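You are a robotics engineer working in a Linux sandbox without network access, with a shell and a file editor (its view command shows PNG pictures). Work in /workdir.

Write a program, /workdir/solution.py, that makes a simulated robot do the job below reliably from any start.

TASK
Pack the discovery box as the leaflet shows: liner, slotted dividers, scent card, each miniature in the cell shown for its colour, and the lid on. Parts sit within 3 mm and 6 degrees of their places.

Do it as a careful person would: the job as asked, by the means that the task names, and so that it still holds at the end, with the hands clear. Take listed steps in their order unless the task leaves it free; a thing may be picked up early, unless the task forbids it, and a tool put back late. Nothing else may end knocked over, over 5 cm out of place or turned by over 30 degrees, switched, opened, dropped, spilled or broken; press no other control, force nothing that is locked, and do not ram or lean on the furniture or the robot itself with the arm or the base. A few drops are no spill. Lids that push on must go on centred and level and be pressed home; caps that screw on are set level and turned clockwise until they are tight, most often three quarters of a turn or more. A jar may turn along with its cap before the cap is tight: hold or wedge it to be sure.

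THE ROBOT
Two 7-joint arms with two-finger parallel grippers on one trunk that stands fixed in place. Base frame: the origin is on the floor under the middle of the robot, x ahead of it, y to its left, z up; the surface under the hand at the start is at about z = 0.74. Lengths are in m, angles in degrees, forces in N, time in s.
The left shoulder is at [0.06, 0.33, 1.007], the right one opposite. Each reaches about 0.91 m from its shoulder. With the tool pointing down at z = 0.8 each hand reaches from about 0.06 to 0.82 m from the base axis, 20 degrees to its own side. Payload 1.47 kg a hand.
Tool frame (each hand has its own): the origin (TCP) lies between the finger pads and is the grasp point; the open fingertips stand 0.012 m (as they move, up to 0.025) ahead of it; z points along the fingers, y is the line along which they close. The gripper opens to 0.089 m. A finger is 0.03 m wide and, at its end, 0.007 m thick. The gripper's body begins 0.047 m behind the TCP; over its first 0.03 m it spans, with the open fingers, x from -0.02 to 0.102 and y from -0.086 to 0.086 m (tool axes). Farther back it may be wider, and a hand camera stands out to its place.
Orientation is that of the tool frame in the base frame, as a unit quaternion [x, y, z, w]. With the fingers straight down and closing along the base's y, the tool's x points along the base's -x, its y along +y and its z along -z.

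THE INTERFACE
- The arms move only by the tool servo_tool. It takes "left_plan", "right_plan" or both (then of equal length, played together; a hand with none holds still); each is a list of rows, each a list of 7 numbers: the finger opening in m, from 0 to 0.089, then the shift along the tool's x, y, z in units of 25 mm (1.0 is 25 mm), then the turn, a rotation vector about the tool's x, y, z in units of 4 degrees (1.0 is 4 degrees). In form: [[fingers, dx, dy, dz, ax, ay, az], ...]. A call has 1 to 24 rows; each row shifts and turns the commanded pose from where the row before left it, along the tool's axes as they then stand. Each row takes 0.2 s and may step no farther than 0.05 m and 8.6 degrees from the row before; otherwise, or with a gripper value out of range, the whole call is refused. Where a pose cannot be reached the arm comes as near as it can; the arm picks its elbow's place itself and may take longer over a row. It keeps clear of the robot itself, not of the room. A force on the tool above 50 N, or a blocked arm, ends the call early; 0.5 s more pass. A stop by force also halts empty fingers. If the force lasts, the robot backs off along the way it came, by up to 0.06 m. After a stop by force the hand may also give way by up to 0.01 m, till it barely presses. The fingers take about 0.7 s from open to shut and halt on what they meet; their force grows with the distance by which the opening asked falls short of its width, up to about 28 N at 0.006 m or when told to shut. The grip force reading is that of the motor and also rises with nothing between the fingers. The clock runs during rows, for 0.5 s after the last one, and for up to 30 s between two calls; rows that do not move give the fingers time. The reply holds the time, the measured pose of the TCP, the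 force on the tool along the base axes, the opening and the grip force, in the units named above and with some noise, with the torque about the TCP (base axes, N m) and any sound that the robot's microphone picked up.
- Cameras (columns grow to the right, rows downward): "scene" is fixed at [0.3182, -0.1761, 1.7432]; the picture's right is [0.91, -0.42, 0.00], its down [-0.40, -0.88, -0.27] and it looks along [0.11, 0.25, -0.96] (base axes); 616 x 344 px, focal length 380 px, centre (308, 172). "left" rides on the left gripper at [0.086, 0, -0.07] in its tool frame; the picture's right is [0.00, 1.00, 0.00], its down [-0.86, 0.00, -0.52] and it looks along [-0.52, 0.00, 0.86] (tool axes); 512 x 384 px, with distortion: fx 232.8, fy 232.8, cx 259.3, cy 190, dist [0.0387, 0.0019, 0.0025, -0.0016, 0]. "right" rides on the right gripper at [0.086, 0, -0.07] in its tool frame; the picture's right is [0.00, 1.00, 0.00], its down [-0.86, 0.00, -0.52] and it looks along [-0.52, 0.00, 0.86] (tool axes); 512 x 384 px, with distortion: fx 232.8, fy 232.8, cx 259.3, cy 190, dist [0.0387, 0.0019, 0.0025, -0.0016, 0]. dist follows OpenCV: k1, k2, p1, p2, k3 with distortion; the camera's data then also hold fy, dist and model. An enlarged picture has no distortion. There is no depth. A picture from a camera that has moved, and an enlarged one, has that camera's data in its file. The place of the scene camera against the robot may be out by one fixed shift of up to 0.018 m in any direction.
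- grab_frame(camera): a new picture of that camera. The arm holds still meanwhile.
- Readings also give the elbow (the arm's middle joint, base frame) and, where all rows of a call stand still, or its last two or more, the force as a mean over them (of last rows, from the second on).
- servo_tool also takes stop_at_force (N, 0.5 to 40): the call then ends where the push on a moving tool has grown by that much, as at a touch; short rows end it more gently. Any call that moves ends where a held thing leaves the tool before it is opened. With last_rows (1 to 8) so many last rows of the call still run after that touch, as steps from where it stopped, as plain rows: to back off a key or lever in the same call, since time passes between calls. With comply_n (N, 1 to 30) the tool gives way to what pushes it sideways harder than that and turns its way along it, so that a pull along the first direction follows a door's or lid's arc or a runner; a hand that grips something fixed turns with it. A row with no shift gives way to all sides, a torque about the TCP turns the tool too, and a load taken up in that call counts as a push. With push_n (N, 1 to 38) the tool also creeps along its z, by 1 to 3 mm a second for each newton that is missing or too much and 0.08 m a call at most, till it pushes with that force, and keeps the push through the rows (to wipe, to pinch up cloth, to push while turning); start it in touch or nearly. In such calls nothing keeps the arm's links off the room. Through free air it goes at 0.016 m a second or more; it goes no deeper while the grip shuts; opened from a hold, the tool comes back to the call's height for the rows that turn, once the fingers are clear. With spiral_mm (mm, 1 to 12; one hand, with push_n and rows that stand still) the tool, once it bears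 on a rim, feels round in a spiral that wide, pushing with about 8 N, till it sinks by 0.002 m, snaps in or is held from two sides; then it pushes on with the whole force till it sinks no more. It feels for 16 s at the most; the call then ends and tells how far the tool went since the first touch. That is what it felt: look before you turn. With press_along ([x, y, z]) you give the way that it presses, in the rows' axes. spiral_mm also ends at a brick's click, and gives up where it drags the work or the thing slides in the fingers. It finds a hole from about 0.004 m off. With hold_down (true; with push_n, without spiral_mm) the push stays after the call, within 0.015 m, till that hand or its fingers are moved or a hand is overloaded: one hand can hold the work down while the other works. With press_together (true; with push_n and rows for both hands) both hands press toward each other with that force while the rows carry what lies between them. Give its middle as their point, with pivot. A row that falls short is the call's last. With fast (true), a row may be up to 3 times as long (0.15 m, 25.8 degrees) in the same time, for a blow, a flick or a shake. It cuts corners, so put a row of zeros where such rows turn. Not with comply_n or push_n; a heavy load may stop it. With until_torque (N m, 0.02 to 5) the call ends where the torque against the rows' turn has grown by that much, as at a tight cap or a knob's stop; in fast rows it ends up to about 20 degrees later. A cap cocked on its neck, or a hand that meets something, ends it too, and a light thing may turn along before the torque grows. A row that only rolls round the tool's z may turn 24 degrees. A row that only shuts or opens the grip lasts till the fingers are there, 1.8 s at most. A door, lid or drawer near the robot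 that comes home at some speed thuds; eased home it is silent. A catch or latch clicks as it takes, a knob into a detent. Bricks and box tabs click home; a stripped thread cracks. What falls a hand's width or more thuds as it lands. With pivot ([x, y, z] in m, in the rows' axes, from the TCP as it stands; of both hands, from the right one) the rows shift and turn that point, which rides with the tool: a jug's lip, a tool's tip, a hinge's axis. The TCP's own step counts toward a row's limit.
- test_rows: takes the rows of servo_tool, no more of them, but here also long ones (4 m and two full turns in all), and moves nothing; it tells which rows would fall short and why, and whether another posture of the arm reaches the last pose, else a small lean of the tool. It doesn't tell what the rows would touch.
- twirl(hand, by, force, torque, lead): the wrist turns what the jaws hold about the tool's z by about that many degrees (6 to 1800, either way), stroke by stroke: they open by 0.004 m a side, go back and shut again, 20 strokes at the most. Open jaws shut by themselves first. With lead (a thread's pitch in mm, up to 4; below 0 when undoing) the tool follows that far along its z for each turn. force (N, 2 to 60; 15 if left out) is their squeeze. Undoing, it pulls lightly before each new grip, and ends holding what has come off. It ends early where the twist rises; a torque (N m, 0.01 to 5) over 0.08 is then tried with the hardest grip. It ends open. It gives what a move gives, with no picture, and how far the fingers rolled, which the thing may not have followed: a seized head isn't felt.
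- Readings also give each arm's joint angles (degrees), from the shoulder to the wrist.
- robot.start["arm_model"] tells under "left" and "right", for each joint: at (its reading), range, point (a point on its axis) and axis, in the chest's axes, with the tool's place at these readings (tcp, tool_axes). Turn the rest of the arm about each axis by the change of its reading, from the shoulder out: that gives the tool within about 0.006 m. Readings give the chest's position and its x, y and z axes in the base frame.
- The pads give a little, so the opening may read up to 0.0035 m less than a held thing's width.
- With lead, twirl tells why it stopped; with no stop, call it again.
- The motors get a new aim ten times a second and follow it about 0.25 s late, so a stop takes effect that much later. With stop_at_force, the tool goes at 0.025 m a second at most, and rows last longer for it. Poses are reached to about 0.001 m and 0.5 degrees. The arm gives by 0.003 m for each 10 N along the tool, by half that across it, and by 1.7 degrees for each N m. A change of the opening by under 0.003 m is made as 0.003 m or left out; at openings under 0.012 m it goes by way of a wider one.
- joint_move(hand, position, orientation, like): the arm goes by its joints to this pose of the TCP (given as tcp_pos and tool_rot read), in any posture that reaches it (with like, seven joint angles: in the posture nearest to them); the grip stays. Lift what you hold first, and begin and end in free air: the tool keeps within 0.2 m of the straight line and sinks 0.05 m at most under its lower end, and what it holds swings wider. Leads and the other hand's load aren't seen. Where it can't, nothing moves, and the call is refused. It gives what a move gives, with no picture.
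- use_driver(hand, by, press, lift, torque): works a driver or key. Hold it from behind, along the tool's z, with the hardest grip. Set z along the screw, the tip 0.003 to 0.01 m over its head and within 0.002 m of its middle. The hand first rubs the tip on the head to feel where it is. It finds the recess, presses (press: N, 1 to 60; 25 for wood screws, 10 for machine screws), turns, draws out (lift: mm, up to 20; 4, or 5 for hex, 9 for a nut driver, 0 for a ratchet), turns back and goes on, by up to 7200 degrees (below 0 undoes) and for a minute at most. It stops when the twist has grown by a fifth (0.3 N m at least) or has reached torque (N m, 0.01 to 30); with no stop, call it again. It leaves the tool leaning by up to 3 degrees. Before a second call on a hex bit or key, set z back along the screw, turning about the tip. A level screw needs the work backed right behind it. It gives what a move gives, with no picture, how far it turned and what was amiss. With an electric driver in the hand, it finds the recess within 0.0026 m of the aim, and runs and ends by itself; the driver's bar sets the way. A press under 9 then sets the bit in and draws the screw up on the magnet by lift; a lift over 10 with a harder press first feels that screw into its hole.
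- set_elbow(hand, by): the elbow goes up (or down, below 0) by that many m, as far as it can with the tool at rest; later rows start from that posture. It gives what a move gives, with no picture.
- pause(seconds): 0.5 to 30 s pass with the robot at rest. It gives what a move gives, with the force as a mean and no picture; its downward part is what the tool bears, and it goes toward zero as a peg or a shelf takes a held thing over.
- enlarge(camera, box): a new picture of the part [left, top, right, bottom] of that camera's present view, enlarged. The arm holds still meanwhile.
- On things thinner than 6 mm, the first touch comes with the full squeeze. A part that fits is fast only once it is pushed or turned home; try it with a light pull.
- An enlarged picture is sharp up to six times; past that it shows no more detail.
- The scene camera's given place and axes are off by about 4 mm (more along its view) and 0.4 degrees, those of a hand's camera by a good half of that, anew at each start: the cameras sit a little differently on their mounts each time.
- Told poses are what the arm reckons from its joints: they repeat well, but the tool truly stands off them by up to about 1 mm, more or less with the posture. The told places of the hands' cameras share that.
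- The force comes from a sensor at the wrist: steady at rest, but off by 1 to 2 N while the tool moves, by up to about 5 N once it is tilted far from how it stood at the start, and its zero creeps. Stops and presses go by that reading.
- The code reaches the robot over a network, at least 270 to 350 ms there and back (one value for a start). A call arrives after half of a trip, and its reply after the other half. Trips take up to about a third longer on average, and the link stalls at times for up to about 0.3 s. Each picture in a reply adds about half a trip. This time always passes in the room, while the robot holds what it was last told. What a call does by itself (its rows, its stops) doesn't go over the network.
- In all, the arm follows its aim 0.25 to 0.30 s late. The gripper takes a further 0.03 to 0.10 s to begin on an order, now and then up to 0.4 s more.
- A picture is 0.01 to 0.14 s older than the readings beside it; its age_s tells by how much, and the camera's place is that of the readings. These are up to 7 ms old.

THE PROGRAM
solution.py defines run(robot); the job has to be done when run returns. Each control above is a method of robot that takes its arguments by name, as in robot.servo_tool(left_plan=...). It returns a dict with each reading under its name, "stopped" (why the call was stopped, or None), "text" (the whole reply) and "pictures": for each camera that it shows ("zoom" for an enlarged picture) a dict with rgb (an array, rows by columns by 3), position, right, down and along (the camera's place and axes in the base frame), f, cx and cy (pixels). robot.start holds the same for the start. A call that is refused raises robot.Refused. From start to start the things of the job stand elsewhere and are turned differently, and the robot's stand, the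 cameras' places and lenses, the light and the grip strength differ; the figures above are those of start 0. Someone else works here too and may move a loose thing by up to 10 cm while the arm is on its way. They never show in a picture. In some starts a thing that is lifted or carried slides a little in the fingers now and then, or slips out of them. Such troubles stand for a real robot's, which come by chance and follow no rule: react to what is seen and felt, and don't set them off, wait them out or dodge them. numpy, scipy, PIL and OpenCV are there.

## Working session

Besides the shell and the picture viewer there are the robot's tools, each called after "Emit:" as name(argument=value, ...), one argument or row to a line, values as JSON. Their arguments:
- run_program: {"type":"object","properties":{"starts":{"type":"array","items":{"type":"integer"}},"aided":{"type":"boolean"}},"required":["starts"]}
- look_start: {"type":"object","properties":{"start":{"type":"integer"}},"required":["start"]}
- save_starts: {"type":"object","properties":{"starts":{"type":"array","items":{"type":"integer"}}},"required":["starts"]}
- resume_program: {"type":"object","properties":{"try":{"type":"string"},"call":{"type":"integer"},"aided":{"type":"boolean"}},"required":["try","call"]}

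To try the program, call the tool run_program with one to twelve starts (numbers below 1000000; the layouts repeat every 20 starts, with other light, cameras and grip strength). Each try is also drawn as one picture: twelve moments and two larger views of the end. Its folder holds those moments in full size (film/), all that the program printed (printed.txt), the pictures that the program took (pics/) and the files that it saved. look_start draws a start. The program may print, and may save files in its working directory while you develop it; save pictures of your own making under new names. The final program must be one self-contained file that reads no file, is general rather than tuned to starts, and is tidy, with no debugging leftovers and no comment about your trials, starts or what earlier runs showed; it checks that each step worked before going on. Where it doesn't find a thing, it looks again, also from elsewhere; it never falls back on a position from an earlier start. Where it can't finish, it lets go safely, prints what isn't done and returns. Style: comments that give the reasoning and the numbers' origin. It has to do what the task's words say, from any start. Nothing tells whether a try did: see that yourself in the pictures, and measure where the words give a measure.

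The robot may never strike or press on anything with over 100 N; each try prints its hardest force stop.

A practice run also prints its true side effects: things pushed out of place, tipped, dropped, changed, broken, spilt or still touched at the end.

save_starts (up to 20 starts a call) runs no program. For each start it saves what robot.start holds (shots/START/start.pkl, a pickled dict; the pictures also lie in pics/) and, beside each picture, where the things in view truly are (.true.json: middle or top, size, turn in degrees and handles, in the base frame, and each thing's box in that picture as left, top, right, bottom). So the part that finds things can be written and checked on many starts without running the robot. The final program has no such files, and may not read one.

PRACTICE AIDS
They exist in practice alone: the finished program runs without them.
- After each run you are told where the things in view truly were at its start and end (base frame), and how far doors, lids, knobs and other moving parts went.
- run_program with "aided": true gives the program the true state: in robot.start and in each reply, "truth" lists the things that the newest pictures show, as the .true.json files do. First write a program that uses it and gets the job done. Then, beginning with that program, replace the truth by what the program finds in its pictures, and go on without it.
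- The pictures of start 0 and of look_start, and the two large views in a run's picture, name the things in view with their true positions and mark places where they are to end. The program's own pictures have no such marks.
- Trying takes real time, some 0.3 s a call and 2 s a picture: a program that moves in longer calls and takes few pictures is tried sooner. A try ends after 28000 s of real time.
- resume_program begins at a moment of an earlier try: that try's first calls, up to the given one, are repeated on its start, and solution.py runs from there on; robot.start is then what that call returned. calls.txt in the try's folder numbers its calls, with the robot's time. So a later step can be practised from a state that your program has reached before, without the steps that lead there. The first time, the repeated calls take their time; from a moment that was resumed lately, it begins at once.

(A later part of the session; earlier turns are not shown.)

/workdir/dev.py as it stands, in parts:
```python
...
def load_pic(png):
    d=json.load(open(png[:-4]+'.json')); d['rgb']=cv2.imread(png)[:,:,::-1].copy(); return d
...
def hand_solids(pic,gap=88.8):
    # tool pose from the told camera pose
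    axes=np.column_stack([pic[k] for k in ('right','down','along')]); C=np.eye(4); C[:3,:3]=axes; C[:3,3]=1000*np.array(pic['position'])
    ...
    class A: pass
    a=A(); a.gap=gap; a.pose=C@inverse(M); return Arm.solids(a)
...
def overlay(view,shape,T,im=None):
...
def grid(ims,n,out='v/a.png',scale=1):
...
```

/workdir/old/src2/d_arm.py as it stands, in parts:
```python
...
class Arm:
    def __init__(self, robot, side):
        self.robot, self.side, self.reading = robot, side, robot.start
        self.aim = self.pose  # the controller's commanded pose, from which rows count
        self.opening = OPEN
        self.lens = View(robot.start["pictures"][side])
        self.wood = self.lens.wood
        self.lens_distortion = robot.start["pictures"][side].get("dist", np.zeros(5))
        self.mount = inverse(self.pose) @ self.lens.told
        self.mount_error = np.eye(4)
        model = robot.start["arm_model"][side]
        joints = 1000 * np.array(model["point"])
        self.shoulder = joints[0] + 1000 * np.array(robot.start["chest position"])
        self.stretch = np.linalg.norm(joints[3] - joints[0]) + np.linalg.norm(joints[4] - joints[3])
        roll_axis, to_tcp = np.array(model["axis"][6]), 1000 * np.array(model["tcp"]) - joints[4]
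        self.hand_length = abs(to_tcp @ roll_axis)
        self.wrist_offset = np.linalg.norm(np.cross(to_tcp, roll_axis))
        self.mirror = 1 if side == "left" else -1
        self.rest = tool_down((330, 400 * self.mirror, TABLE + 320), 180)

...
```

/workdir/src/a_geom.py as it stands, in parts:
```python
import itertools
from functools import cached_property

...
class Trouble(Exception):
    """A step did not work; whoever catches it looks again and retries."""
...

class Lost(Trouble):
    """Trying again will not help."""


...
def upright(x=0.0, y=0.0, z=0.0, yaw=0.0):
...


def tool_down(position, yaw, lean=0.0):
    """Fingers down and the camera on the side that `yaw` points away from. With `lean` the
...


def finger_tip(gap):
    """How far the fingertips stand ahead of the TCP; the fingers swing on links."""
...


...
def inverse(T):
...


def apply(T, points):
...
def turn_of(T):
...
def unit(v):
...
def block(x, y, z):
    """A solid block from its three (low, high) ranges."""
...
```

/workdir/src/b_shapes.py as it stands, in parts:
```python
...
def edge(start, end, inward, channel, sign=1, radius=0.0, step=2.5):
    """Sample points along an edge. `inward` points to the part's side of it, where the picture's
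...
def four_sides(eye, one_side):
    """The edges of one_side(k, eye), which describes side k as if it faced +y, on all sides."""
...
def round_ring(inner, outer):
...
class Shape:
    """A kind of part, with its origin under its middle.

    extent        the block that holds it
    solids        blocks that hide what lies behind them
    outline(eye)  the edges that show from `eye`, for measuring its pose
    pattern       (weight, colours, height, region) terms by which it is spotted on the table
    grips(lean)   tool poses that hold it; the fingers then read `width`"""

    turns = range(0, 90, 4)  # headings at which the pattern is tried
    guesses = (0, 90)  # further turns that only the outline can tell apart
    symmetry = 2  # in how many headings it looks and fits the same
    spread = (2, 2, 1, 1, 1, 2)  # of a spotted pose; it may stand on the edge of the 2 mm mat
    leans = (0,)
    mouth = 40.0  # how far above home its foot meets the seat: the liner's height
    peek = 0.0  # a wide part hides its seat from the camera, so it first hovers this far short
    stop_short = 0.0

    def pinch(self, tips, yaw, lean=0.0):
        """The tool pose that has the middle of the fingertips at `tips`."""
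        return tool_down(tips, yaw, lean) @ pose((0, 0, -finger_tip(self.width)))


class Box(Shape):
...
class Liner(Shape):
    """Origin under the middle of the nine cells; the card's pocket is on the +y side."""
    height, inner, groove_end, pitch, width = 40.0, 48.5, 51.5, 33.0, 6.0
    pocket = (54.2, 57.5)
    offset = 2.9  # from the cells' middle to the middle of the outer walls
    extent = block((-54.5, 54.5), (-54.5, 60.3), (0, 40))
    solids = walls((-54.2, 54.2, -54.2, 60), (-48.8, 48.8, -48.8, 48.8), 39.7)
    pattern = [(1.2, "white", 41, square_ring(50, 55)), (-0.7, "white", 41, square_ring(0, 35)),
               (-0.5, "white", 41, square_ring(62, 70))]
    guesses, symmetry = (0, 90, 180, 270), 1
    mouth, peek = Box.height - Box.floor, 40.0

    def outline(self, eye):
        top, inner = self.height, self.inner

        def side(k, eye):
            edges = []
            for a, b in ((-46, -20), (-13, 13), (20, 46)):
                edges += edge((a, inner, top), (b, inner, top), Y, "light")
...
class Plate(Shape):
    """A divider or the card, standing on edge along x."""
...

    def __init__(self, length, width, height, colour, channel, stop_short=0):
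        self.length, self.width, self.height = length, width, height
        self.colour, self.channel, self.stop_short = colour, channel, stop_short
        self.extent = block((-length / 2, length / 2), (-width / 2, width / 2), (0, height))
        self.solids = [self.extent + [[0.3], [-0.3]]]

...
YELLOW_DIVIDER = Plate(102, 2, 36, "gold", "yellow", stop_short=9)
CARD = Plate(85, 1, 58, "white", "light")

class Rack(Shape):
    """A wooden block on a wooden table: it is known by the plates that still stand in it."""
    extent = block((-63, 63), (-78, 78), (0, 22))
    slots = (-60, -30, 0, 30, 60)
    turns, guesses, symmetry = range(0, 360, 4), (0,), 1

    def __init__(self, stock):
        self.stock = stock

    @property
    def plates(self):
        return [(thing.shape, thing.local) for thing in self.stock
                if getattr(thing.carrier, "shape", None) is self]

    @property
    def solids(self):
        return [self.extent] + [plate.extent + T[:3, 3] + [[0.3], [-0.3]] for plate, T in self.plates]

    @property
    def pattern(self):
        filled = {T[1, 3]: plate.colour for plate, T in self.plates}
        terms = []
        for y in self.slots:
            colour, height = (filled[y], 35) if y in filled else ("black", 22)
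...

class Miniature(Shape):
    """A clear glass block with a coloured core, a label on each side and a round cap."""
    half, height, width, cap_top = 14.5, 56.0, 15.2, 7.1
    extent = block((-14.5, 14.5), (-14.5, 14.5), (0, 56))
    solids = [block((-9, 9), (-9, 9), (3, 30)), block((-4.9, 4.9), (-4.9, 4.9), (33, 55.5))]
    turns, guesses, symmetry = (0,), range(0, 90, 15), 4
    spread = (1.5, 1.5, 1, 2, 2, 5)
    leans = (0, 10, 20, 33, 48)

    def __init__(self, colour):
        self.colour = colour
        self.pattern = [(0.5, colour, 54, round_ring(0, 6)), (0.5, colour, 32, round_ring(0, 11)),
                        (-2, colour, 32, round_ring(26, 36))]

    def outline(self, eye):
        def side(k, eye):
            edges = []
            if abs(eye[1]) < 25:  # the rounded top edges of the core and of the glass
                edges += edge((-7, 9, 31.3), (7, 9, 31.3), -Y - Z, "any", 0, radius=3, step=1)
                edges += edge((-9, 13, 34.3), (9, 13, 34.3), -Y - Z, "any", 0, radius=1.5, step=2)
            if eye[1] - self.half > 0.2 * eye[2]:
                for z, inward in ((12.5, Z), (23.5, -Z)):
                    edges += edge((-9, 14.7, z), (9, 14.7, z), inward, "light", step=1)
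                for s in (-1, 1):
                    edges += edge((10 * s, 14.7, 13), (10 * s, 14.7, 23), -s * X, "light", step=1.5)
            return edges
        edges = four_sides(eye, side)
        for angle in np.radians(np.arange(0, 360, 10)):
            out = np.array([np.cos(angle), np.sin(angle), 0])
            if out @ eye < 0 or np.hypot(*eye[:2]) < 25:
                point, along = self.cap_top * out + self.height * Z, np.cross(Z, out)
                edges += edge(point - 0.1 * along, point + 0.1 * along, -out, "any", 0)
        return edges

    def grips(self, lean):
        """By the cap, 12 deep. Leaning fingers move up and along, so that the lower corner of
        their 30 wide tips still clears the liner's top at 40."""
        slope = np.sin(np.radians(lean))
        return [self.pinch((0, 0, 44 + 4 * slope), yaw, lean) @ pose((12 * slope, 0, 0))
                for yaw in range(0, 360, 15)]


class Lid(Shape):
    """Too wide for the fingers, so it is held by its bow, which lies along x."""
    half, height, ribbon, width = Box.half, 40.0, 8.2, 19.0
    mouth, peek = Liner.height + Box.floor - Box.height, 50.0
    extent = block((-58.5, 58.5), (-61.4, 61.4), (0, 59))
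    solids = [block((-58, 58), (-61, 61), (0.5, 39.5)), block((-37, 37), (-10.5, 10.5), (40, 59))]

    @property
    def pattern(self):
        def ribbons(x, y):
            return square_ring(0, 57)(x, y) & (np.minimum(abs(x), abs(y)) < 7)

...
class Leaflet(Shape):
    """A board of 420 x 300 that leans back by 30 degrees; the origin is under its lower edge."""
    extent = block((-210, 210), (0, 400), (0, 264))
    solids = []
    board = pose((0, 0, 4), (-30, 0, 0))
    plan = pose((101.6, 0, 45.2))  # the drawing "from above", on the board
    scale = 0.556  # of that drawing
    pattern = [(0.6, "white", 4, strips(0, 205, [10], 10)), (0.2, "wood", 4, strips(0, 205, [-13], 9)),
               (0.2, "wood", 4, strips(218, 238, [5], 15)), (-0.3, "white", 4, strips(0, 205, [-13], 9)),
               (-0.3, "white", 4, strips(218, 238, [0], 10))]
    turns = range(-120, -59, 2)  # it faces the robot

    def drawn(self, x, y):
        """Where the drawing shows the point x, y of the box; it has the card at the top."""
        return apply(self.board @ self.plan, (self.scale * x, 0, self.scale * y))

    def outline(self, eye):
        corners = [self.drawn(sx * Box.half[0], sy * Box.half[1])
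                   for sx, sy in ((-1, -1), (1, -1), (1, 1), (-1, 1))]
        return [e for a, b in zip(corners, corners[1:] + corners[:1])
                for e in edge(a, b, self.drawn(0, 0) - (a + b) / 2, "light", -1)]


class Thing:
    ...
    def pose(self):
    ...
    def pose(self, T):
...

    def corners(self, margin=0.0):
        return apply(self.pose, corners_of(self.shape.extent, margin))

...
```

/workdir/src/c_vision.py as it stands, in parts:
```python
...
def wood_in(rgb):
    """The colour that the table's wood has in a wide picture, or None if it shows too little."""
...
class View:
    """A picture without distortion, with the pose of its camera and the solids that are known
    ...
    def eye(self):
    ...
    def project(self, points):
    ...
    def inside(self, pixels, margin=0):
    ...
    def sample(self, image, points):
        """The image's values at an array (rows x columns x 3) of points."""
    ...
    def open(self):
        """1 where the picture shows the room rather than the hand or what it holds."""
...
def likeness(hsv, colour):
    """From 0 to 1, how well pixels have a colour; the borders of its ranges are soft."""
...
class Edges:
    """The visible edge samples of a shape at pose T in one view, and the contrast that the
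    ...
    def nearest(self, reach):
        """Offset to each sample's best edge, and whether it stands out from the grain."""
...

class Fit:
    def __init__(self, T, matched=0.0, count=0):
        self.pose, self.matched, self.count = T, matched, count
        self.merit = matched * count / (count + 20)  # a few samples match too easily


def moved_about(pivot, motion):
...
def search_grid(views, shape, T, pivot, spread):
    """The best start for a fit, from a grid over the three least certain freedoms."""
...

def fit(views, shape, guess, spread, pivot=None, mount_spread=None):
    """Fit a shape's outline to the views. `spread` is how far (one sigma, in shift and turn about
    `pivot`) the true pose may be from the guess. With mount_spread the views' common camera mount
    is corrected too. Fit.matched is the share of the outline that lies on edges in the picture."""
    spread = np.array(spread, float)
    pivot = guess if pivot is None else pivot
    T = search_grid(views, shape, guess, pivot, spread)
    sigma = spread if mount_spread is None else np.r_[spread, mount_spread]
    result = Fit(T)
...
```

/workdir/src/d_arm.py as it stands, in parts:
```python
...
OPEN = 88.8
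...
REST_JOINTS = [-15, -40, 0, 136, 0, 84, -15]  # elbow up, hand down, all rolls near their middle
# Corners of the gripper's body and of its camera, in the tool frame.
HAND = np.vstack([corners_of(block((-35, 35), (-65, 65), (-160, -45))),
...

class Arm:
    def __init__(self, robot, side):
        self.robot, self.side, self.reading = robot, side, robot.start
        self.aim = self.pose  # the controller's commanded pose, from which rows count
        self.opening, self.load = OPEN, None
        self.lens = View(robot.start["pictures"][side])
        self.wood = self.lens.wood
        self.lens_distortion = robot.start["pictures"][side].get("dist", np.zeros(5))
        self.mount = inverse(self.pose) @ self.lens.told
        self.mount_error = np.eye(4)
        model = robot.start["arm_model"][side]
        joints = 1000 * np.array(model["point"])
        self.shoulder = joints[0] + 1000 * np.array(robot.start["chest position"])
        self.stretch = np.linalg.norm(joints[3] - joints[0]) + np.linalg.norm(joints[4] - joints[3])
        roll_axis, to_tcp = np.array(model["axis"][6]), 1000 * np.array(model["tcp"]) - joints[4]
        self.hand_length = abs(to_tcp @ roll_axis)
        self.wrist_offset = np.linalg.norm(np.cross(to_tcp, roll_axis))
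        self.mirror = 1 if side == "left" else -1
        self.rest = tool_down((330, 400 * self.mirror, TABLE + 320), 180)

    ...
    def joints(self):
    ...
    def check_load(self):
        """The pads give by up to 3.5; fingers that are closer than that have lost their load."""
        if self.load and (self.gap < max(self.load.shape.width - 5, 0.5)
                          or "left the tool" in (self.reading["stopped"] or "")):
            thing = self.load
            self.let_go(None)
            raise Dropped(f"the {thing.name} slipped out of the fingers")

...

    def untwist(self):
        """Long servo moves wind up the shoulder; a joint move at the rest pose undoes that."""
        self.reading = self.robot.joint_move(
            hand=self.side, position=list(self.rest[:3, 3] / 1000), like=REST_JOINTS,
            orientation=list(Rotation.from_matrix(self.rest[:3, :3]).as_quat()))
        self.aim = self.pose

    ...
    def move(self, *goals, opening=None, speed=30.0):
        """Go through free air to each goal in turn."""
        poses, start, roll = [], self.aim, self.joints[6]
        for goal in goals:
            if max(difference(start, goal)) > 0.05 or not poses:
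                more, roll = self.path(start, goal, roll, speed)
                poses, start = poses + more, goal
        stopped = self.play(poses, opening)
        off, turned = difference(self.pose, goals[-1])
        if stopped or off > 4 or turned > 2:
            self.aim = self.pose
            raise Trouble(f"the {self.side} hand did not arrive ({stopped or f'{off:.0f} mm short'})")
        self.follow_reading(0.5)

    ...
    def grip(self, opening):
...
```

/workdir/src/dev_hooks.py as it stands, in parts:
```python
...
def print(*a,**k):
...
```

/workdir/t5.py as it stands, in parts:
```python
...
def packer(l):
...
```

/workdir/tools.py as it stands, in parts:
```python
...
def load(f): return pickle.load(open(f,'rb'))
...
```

View /workdir/v/a.png

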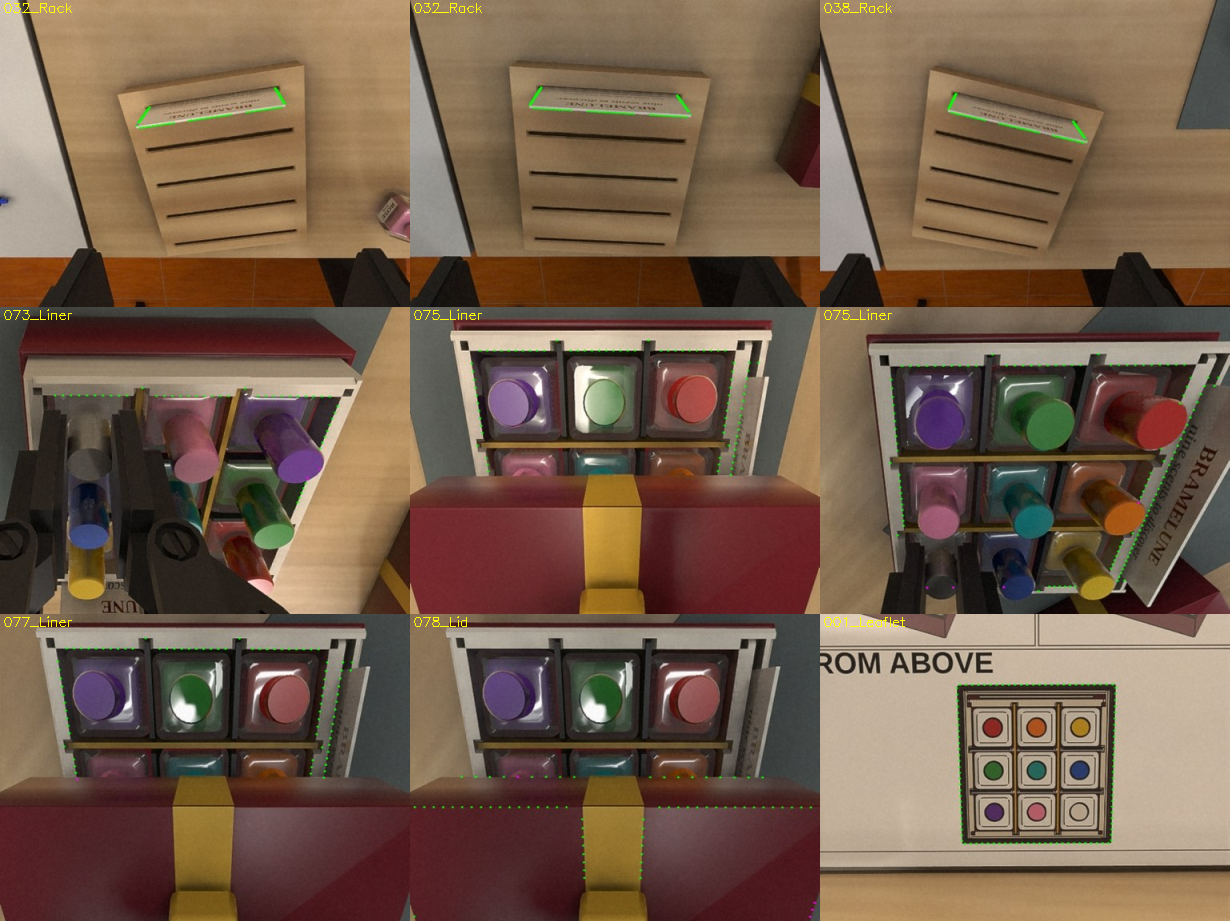

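```bash
cd /workdir && cp -r src old/src3 && python3 - <<'EOF'
p='src/c_vision.py'; s=open(p).read()
a=s.index("def fit(views")
s=s[:a]+'''def refine(views, shape, T, guess, spread, pivot, mount_spread=None):
    """Pull the outline from T onto the nearest edges, with ever shorter reach. With mount_spread
    the views' common camera mount is corrected too."""
    sigma = spread if mount_spread is None else np.r_[spread, mount_spread]
    for reach in (2.0, 1.4, 1.0, 0.7, 0.5, 0.5):
        rates, offsets, scales, count = [], [], [], 0
        for view in views:
            scale = max(reach, 2 * np.linalg.norm(T[:3, 3] - view.eye) / view.focal[0])
            edges = Edges(view, shape, T, 1.5 * scale)
            count += edges.count
            if edges.count:
                offset, found = edges.nearest(scale)
                J = edges.rates(pivot)
                if mount_spread is not None:
                    J = np.hstack([J, -edges.rates(view.pose)])
                rates.append(J[found])
                offsets.append(offset[found])
                scales.append(np.full(found.sum(), scale))
        if count < 8:
            return Fit(guess)
        J, offset, scale = np.vstack(rates), np.concatenate(offsets), np.concatenate(scales)
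        so_far = inverse(pivot) @ T @ inverse(guess) @ pivot
        state = np.r_[so_far[:3, 3], turn_of(so_far)]
        if mount_spread is not None:
            mount = inverse(views[0].told) @ views[0].pose
            state = np.r_[state, mount[:3, 3], turn_of(mount)]
        motion = np.zeros(len(sigma))
        for _ in range(4):
            # Neighbouring samples err together, so each counts as good to 0.7 only.
            weight = 1 / (0.7 * (1 + (2 * (offset - J @ motion) / scale) ** 2)) ** 2
            motion = np.linalg.solve(J.T @ (J * weight[:, None]) + np.diag(sigma ** -2.0),
                                     J.T @ (weight * offset) - state / sigma ** 2)
        T = moved_about(pivot, motion[:6]) @ T
        if mount_spread is not None:
            for view in views:
                view.pose = view.pose @ pose(motion[6:9], motion[9:])
    return Fit(T, np.sum(np.abs(offset - J @ motion) < 0.6 * scale) / count, count)


def fit(views, shape, guess, spread, pivot=None, thorough=True):
    """Fit a shape's outline to the views. `spread` is how far (one sigma, in shift and turn about
    `pivot`) the true pose may be from the guess."""
    spread = np.array(spread, float)
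    pivot = guess if pivot is None else pivot
    best = refine(views, shape, search_grid(views, shape, guess, pivot, spread), guess, spread, pivot)
    # A rim has two edges, and a side may have caught on the wrong one: shake it loose.
    for shake in np.vstack([np.diag(spread), -np.diag(spread)]) * 2:
        if thorough and best.matched < 0.95:
            other = refine(views, shape, moved_about(pivot, shake) @ best.pose, guess, spread, pivot)
            best = other if other.merit > best.merit + 0.02 else best
    return best


def fit_turned(views, shape, guesses, spread, pivot=None):
    """The best fit from several guesses."""
    rough = max((fit(views, shape, guess, spread, pivot, thorough=False) for guess in guesses),
                key=lambda result: result.merit)
    return fit(views, shape, rough.pose, spread, pivot)


def colour_peak(views, colour, points):
    """The point of a 3 mm grid round which the views agree on a small blob of the colour."""
    shares, seen = [], 0
    flat = points.reshape(len(points), -1, 3)
    for view in views:
        open_ = view.sample(view.open, flat)
        shares.append(open_ * view.sample(likeness(view.hsv, colour), flat) + 0.3 * (1 - open_))
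        seen += open_
    hull = (np.prod(shares, 0) ** (2 / len(views)) * (seen > 1.5)).reshape(points.shape[:3])
    blobs = ndimage.gaussian_filter(hull, 2.5) - 1.5 * ndimage.gaussian_filter(hull, 8)
    return blobs


def fit_colour(views, shape, middle):
    """The pose, in any attitude, in which the shape's coloured beads best cover the patch of its
    colour near `middle`, and the share of their union that both cover."""
    patches = []
    for view in views:
        mm = np.linalg.norm(middle - view.eye) / view.focal[0]
        pixels = view.project(middle) + np.dstack(np.meshgrid(*2 * [np.arange(-54, 55, 2)])) / mm
        take = [cv2.remap(image, pixels.astype(np.float32), None, cv2.INTER_LINEAR)
                for image in (likeness(view.hsv, shape.colour), view.open)]
        patches.append((view, pixels, mm, *take))
    heights, radii = np.transpose(shape.beads)

    def misfit(p):
        centres = p[:3] + np.outer(heights - shape.middle, unit(p[3:]))
        both = either = 0
        for view, pixels, mm, colour, open_ in patches:
            gaps = np.linalg.norm(pixels[:, :, None] - view.project(centres), axis=3) * mm - radii
            model = np.clip(0.5 - gaps.min(2) / 4, 0, 1)
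            both += np.sum(open_ * np.minimum(model, colour))
            either += np.sum(open_ * np.maximum(model, colour))
        return -both / (either + 1)

    axes = [np.array(axis) for axis in itertools.product((-1, 0, 1), repeat=3) if any(axis)]
    starts = sorted((np.r_[middle, 30 * unit(axis)] for axis in axes), key=misfit)[:4]
    best = min((optimize.minimize(misfit, p, method="Nelder-Mead", options=dict(
        initial_simplex=np.vstack([p, p + 6 * np.eye(6)]), maxfev=300)) for p in starts),
        key=lambda result: result.fun)
    x, y, z = unit(best.x[3:])
    T = upright(*best.x[:3], np.degrees(np.arctan2(y, x))) @ pose(turn=(0, np.degrees(np.arccos(z)), 0))
    return T @ upright(z=-shape.middle), -best.fun


'''
s=s.replace('''class Fit:
''','''class Fit:
    """A fitted pose; `matched` is the share of the outline that lies on edges in the pictures."""

''')
s=s.replace('''def colour_peak(views, colour, points):
    """The point of a 3 mm grid round which the views agree on a small blob of the colour."""''','''def colour_blobs(views, colour, points):
    """For a solid grid of points 3 apart, how well the views agree on a small blob of a colour."""''')
s=s.replace('''    blobs = ndimage.gaussian_filter(hull, 2.5) - 1.5 * ndimage.gaussian_filter(hull, 8)
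    return blobs
''','''    return ndimage.gaussian_filter(hull, 2.5) - 1.5 * ndimage.gaussian_filter(hull, 8)
''')
open(p,'w').write(s)

p='src/b_shapes.py'; s=open(p).read()
s=s.replace('''    peek = 0.0  # a wide part hides its seat from the camera, so it first hovers this far short
    stop_short = 0.0

    def pinch(self, tips, yaw, lean=0.0):
        """The tool pose that has the middle of the fingertips at `tips`."""
        return tool_down(tips, yaw, lean) @ pose((0, 0, -finger_tip(self.width)))
''','''    peek = (0, 0, 0)  # where it hovers, in the tool's axes, while it and its seat are measured
    wide = False  # so wide that it hides its seat when it is right over it
    stop_short = 0.0

    @property
    def bulk(self):
        """The blocks that a hand must keep out of."""
        return self.solids

    def span(self, grip):
        """What the fingers read when they hold it by this grip."""
        return self.width

    def pinch(self, tips, yaw, lean=0.0):
        """The tool pose that has the middle of the fingertips at `tips`."""
        return tool_down(tips, yaw, lean) @ pose((0, 0, -finger_tip(self.width)))
''')
s=s.replace("mouth, peek = Box.height - Box.floor, 40.0","mouth, peek, wide = Box.height - Box.floor, (-40, 0, 0), True")
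s=s.replace("mouth, peek = Liner.height + Box.floor - Box.height, 50.0","mouth, peek, wide = Liner.height + Box.floor - Box.height, (-50, 0, 0), True")
s=s.replace("spread = (2, 2, 1, 1, 1, 2)","spread = (2, 2, 1.2, 1, 1, 2)")
s=s.replace('''colour, channel, stop_short=0):''','''colour, channel, stop_short=0, peek=(0, 0, 0)):''')
s=s.replace("self.colour, self.channel, self.stop_short = colour, channel, stop_short","self.colour, self.channel, self.stop_short, self.peek = colour, channel, stop_short, peek")
s=s.replace('''CARD = Plate(85, 1, 58, "white", "light")''','''# It would not show against the white wall that it goes into, so it is measured beside it.
CARD = Plate(85, 1, 58, "white", "light", peek=(0, 20, 0))''')
s=s.replace("half, height, ribbon, width = Box.half, 40.0, 8.2, 19.0","half, height, ribbon, width = Box.half, 40.0, 8.2, 20.0")
a=s.index("class Miniature("); b=s.index("class Lid(")
s=s[:a]+'''class Miniature(Shape):
    """A clear glass block with a coloured core, a label on each side and a round cap."""
    half, middle, height, width, cap_top = 14.5, 18.0, 56.0, 15.2, 7.1
    extent = block((-14.5, 14.5), (-14.5, 14.5), (0, 56))
    solids = [block((-9, 9), (-9, 9), (3, 30)), block((-4.9, 4.9), (-4.9, 4.9), (33, 55.5))]
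    bulk = [block((-14.5, 14.5), (-14.5, 14.5), (0, 36)), block((-7.6, 7.6), (-7.6, 7.6), (36, 56))]
    beads = [(17, 12.5), (22, 12.5), (44, 7.5), (49.5, 7.5)]  # height and radius of what is coloured
    lying = pose((-middle, 0, half), (0, 90, 0))  # from the spot under its middle, cap toward +x
    turns, guesses, symmetry = (0,), range(0, 90, 15), 4
    spread = (1.5, 1.5, 1, 2, 2, 5)
    leans = (0, 10, 20, 33, 48)

    def __init__(self, colour):
        self.colour = colour
        self.pattern = [(0.5, colour, 54, round_ring(0, 6)), (0.5, colour, 32, round_ring(0, 11)),
                        (-2, colour, 32, round_ring(26, 36))]

    def outline(self, eye):
        def side(k, eye):
            edges = []
            if abs(eye[1]) < 25 and eye[2] > 36:  # the rounded top edges of the core and the glass
                edges += edge((-7, 9, 31.3), (7, 9, 31.3), -Y - Z, "any", 0, radius=3, step=1)
                edges += edge((-9, 13, 34.3), (9, 13, 34.3), -Y - Z, "any", 0, radius=1.5, step=2)
            if eye[1] - self.half > 0.2 * np.linalg.norm(eye - self.middle * Z):
                for z, inward in ((12.5, Z), (23.5, -Z)):
                    edges += edge((-9, 14.7, z), (9, 14.7, z), inward, "light", step=1)
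                for s in (-1, 1):
                    edges += edge((10 * s, 14.7, 13), (10 * s, 14.7, 23), -s * X, "light", step=1.5)
            return edges
        edges = four_sides(eye, side)
        for angle in np.radians(np.arange(0, 360, 10)):
            out = np.array([np.cos(angle), np.sin(angle), 0])
            if (out @ eye < 0) == (eye[2] > self.height) or np.hypot(*eye[:2]) < 25:
                point, along = self.cap_top * out + self.height * Z, np.cross(Z, out)
                edges += edge(point - 0.1 * along, point + 0.1 * along, Z - out, "any", 0)
        if np.hypot(*eye[:2]) > abs(eye[2] - self.height):  # from the side, the cap's flanks show
            for s in (-1, 1):
                edges += edge(41 * Z, 54 * Z, s * np.cross(Z, eye), "any", 0, self.width / 2, step=1)
        return edges

    def grips(self, lean):
        """By the cap, 12 deep. Leaning fingers move up and along, so that the lower corner of
        their 30 wide tips still clears the liner's top at 40."""
        slope = np.sin(np.radians(lean))
        return [self.pinch((0, 0, 44 + 4 * slope), yaw, lean) @ pose((12 * slope, 0, 0))
                for yaw in range(0, 360, 15)]

    def righting_grips(self):
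        """By the glass, from 35 degrees off the cap's side. The hand leans 55 degrees to take it
        lying, with the camera on top, and 35 the other way to stand it up."""
        return [self.pinch((0, 0, self.middle - 2), yaw, -35) for yaw in range(0, 360, 90)]

    def side_grips(self):
        """From its side: across the glass, across the cap, or from end to end."""
        grips = []
        for yaw, way in itertools.product(range(0, 360, 90), (-1, 1)):
            grips += [self.pinch((0, 0, self.middle), yaw, way * lean) for lean in (65, 90, 115)]
            grips += [self.pinch((0, 0, self.height - 1), yaw, way * 90),
                      self.pinch((0, 0, self.height / 2), yaw, 90) @ upright(0, 0, 3, way * 90)]
        return [grip @ pose((0, 0, 6)) for grip in grips]

    def span(self, grip):
        if abs(grip[2, 1]) > 0.5:
            return self.height
        return self.width if apply(grip, (0, 0, 24))[2] > 36 else 2 * self.half


'''+s[b:]
s=s.replace('''    def corners(self, margin=0.0):''','''    def distance(self, points):
        """How near the nearest of the points comes to it; negative inside."""
        local = apply(inverse(self.pose), points)
        return min(np.maximum(low - local, local - high).max(1).min() for low, high in self.shape.bulk)

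    @property
    def middle(self):
        return apply(self.pose, self.shape.extent.mean(0))

    def corners(self, margin=0.0):''')
s=s.replace('''    @property
    def pattern(self):
        filled''','''    @property
    def bulk(self):
        return [self.extent]

    @property
    def pattern(self):
        filled''')
s=s.replace('''    solids = []
    board''','''    solids, bulk = [], [extent]
    board''')
open(p,'w').write(s)

p='src/d_arm.py'; s=open(p).read()
a=s.index("# Corners of the gripper's body"); b=s.index("class Arm:")
s=s[:a]+'''

@cache
def hand_points(gap):
    """Points on the gripper's body, its camera and its fingers, in the tool frame."""
    inner, tip = gap / 2, finger_tip(gap)
    blocks = [(block((-35, 35), (-65, 65), (-160, -45)), (2, 6, 7)),
              (block((60, 112), (-22, 22), (-100, -63)), (3, 3, 2))]
    for s in (-1, 1):
        blocks += [(block((-15, 15), (s * inner, s * (inner + 7.5)), (tip - 30, tip)), (3, 2, 3)),
                   (block((-8, 8), (s * inner, s * (inner + 14)), (tip - 30, tip - 6)), (2, 2, 2))]
    return np.array([point for solid, counts in blocks
                     for point in itertools.product(*map(np.linspace, *solid, counts))])


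'''+s[b:]
s=s.replace("self.opening, self.load = OPEN, None","self.opening = OPEN\n        self.load, self.load_width = None, 0.0")
s=s.replace("max(self.load.shape.width - 5, 0.5)","max(self.load_width - 8, 0.5)")
s=s.replace('''        """The pads give by up to 3.5; fingers that are closer than that have lost their load."""
''','''        """A load that is lost between two calls shows only in the fingers having shut."""
''')
s=s.replace('''    def untwist(self):
        """Long servo moves wind up the shoulder; a joint move at the rest pose undoes that."""''','''    @property
    def twist(self):
        """The shoulder's and forearm's rolls wind up on servo moves; their limit is 175."""
        return max(abs(self.joints[0]), abs(self.joints[2]), 1.5 * abs(self.joints[4]))

    def untwist(self):''')
s=s.replace('''        if stopped or off > 4 or turned > 2:
            self.aim = self.pose
            raise Trouble(f"the {self.side} hand did not arrive ({stopped or f'{off:.0f} mm short'})")
''','''        if stopped or off > 4 or turned > 2:
            self.aim = self.pose
            raise Short(f"the {self.side} hand did not arrive ({stopped or f'{off:.0f} mm short'})")
''')
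open(p,'w').write(s)
p='src/a_geom.py'; s=open(p).read()
s=s.replace("from functools import cached_property","from functools import cache, cached_property")
s=s.replace('''class Lost(Trouble):''','''class Short(Trouble):
    """A hand did not get where it was sent."""


class Lost(Trouble):''')
open(p,'w').write(s)
EOF
cat > t11.py <<'EOF'
from dev import *
import t5
R='runs/013_start120/pics/'
M=pose((0,0,0))
print(open('runs/013_start120/log.txt').read().split('mount')[2][:50])
P=t5.packer(0) if 0 else None
sets=[['258_left','264_left','292_left'],['256_zoom','260_zoom','267_zoom']]
for fs in sets:
  for colour in ('orange','blue'):
    vs=[]
    for f in fs:
        p=load_pic(R+f+'.png'); vs.append(View(p,solids=hand_solids(p),wood=wood_in(load_pic(R+'258_left.png')['rgb'])))
    t0=time.time()
    pts=np.stack(np.meshgrid(np.arange(400,700,3.),np.arange(-270,30,3.),np.arange(740,840,3.),indexing='ij'),-1)
    b=colour_blobs(vs,colour,pts); c=pts.reshape(-1,3)[b.argmax()]; print(colour,c,b.max(),time.time()-t0)
    sh=Miniature(colour); T,sc=fit_colour(vs,sh,c); print('  ',apply(T,(0,0,28)).round(1),T[:3,2].round(2),round(sc,2),time.time()-t0)
    r=fit_turned(vs,sh,[T@upright(yaw=y) for y in sh.guesses],(2.5,2.5,2.5,6,6,6),T@upright(z=25)); print('  ',apply(r.pose,(0,0,28)).round(1),r.pose[:3,2].round(2),r.pose[2,:2].round(2),round(r.matched,2),r.count,time.time()-t0)
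    if colour=='orange': grid([overlay(v,sh,r.pose) for v in vs],3)
EOF
python3 t11.py
```

```text
 [0.53, -1.48, -0.46, 0.02, -0.03, -0.0]
locate bo
orange [568. -75. 755.] 0.29388446 0.21848583221435547
   [566.3 -74.9 768.7] [ 0.06  0.09 -0.99] 0.48 2.1955502033233643
   [572.7 -77.3 766.6] [-0.17 -0.29 -0.94] [ 0.34 -0.  ] 0.88 78 3.633641004562378
blue [535. -69. 782.] 0.46163106 0.18670916557312012
   [533.7 -69.1 785.2] [0.12 0.2  0.97] 0.7 2.1469616889953613
   [531.8 -71.7 768.8] [-0.    0.04  1.  ] [-0.03  0.03] 0.71 342 3.7141263484954834
orange [571. -72. 761.] 0.14209953 0.197601318359375
   [568.9 -78.8 762.1] [ 0.08 -0.6   0.8 ] 0.33 2.133323907852173
   [567.1 -77.9 762.6] [ 0.09 -0.59  0.8 ] [-0.26  0.53] 0.5 296 3.839149236679077
blue [532. -69. 794.] 0.17885625 0.17618966102600098
   [533.4 -70.2 777.5] [-0.12  0.17 -0.98] 0.48 2.0984859466552734
   [535.2 -66.2 778.7] [-0.2   0.3  -0.93] [-0.08  0.35] 0.62 92 3.4920578002929688
```

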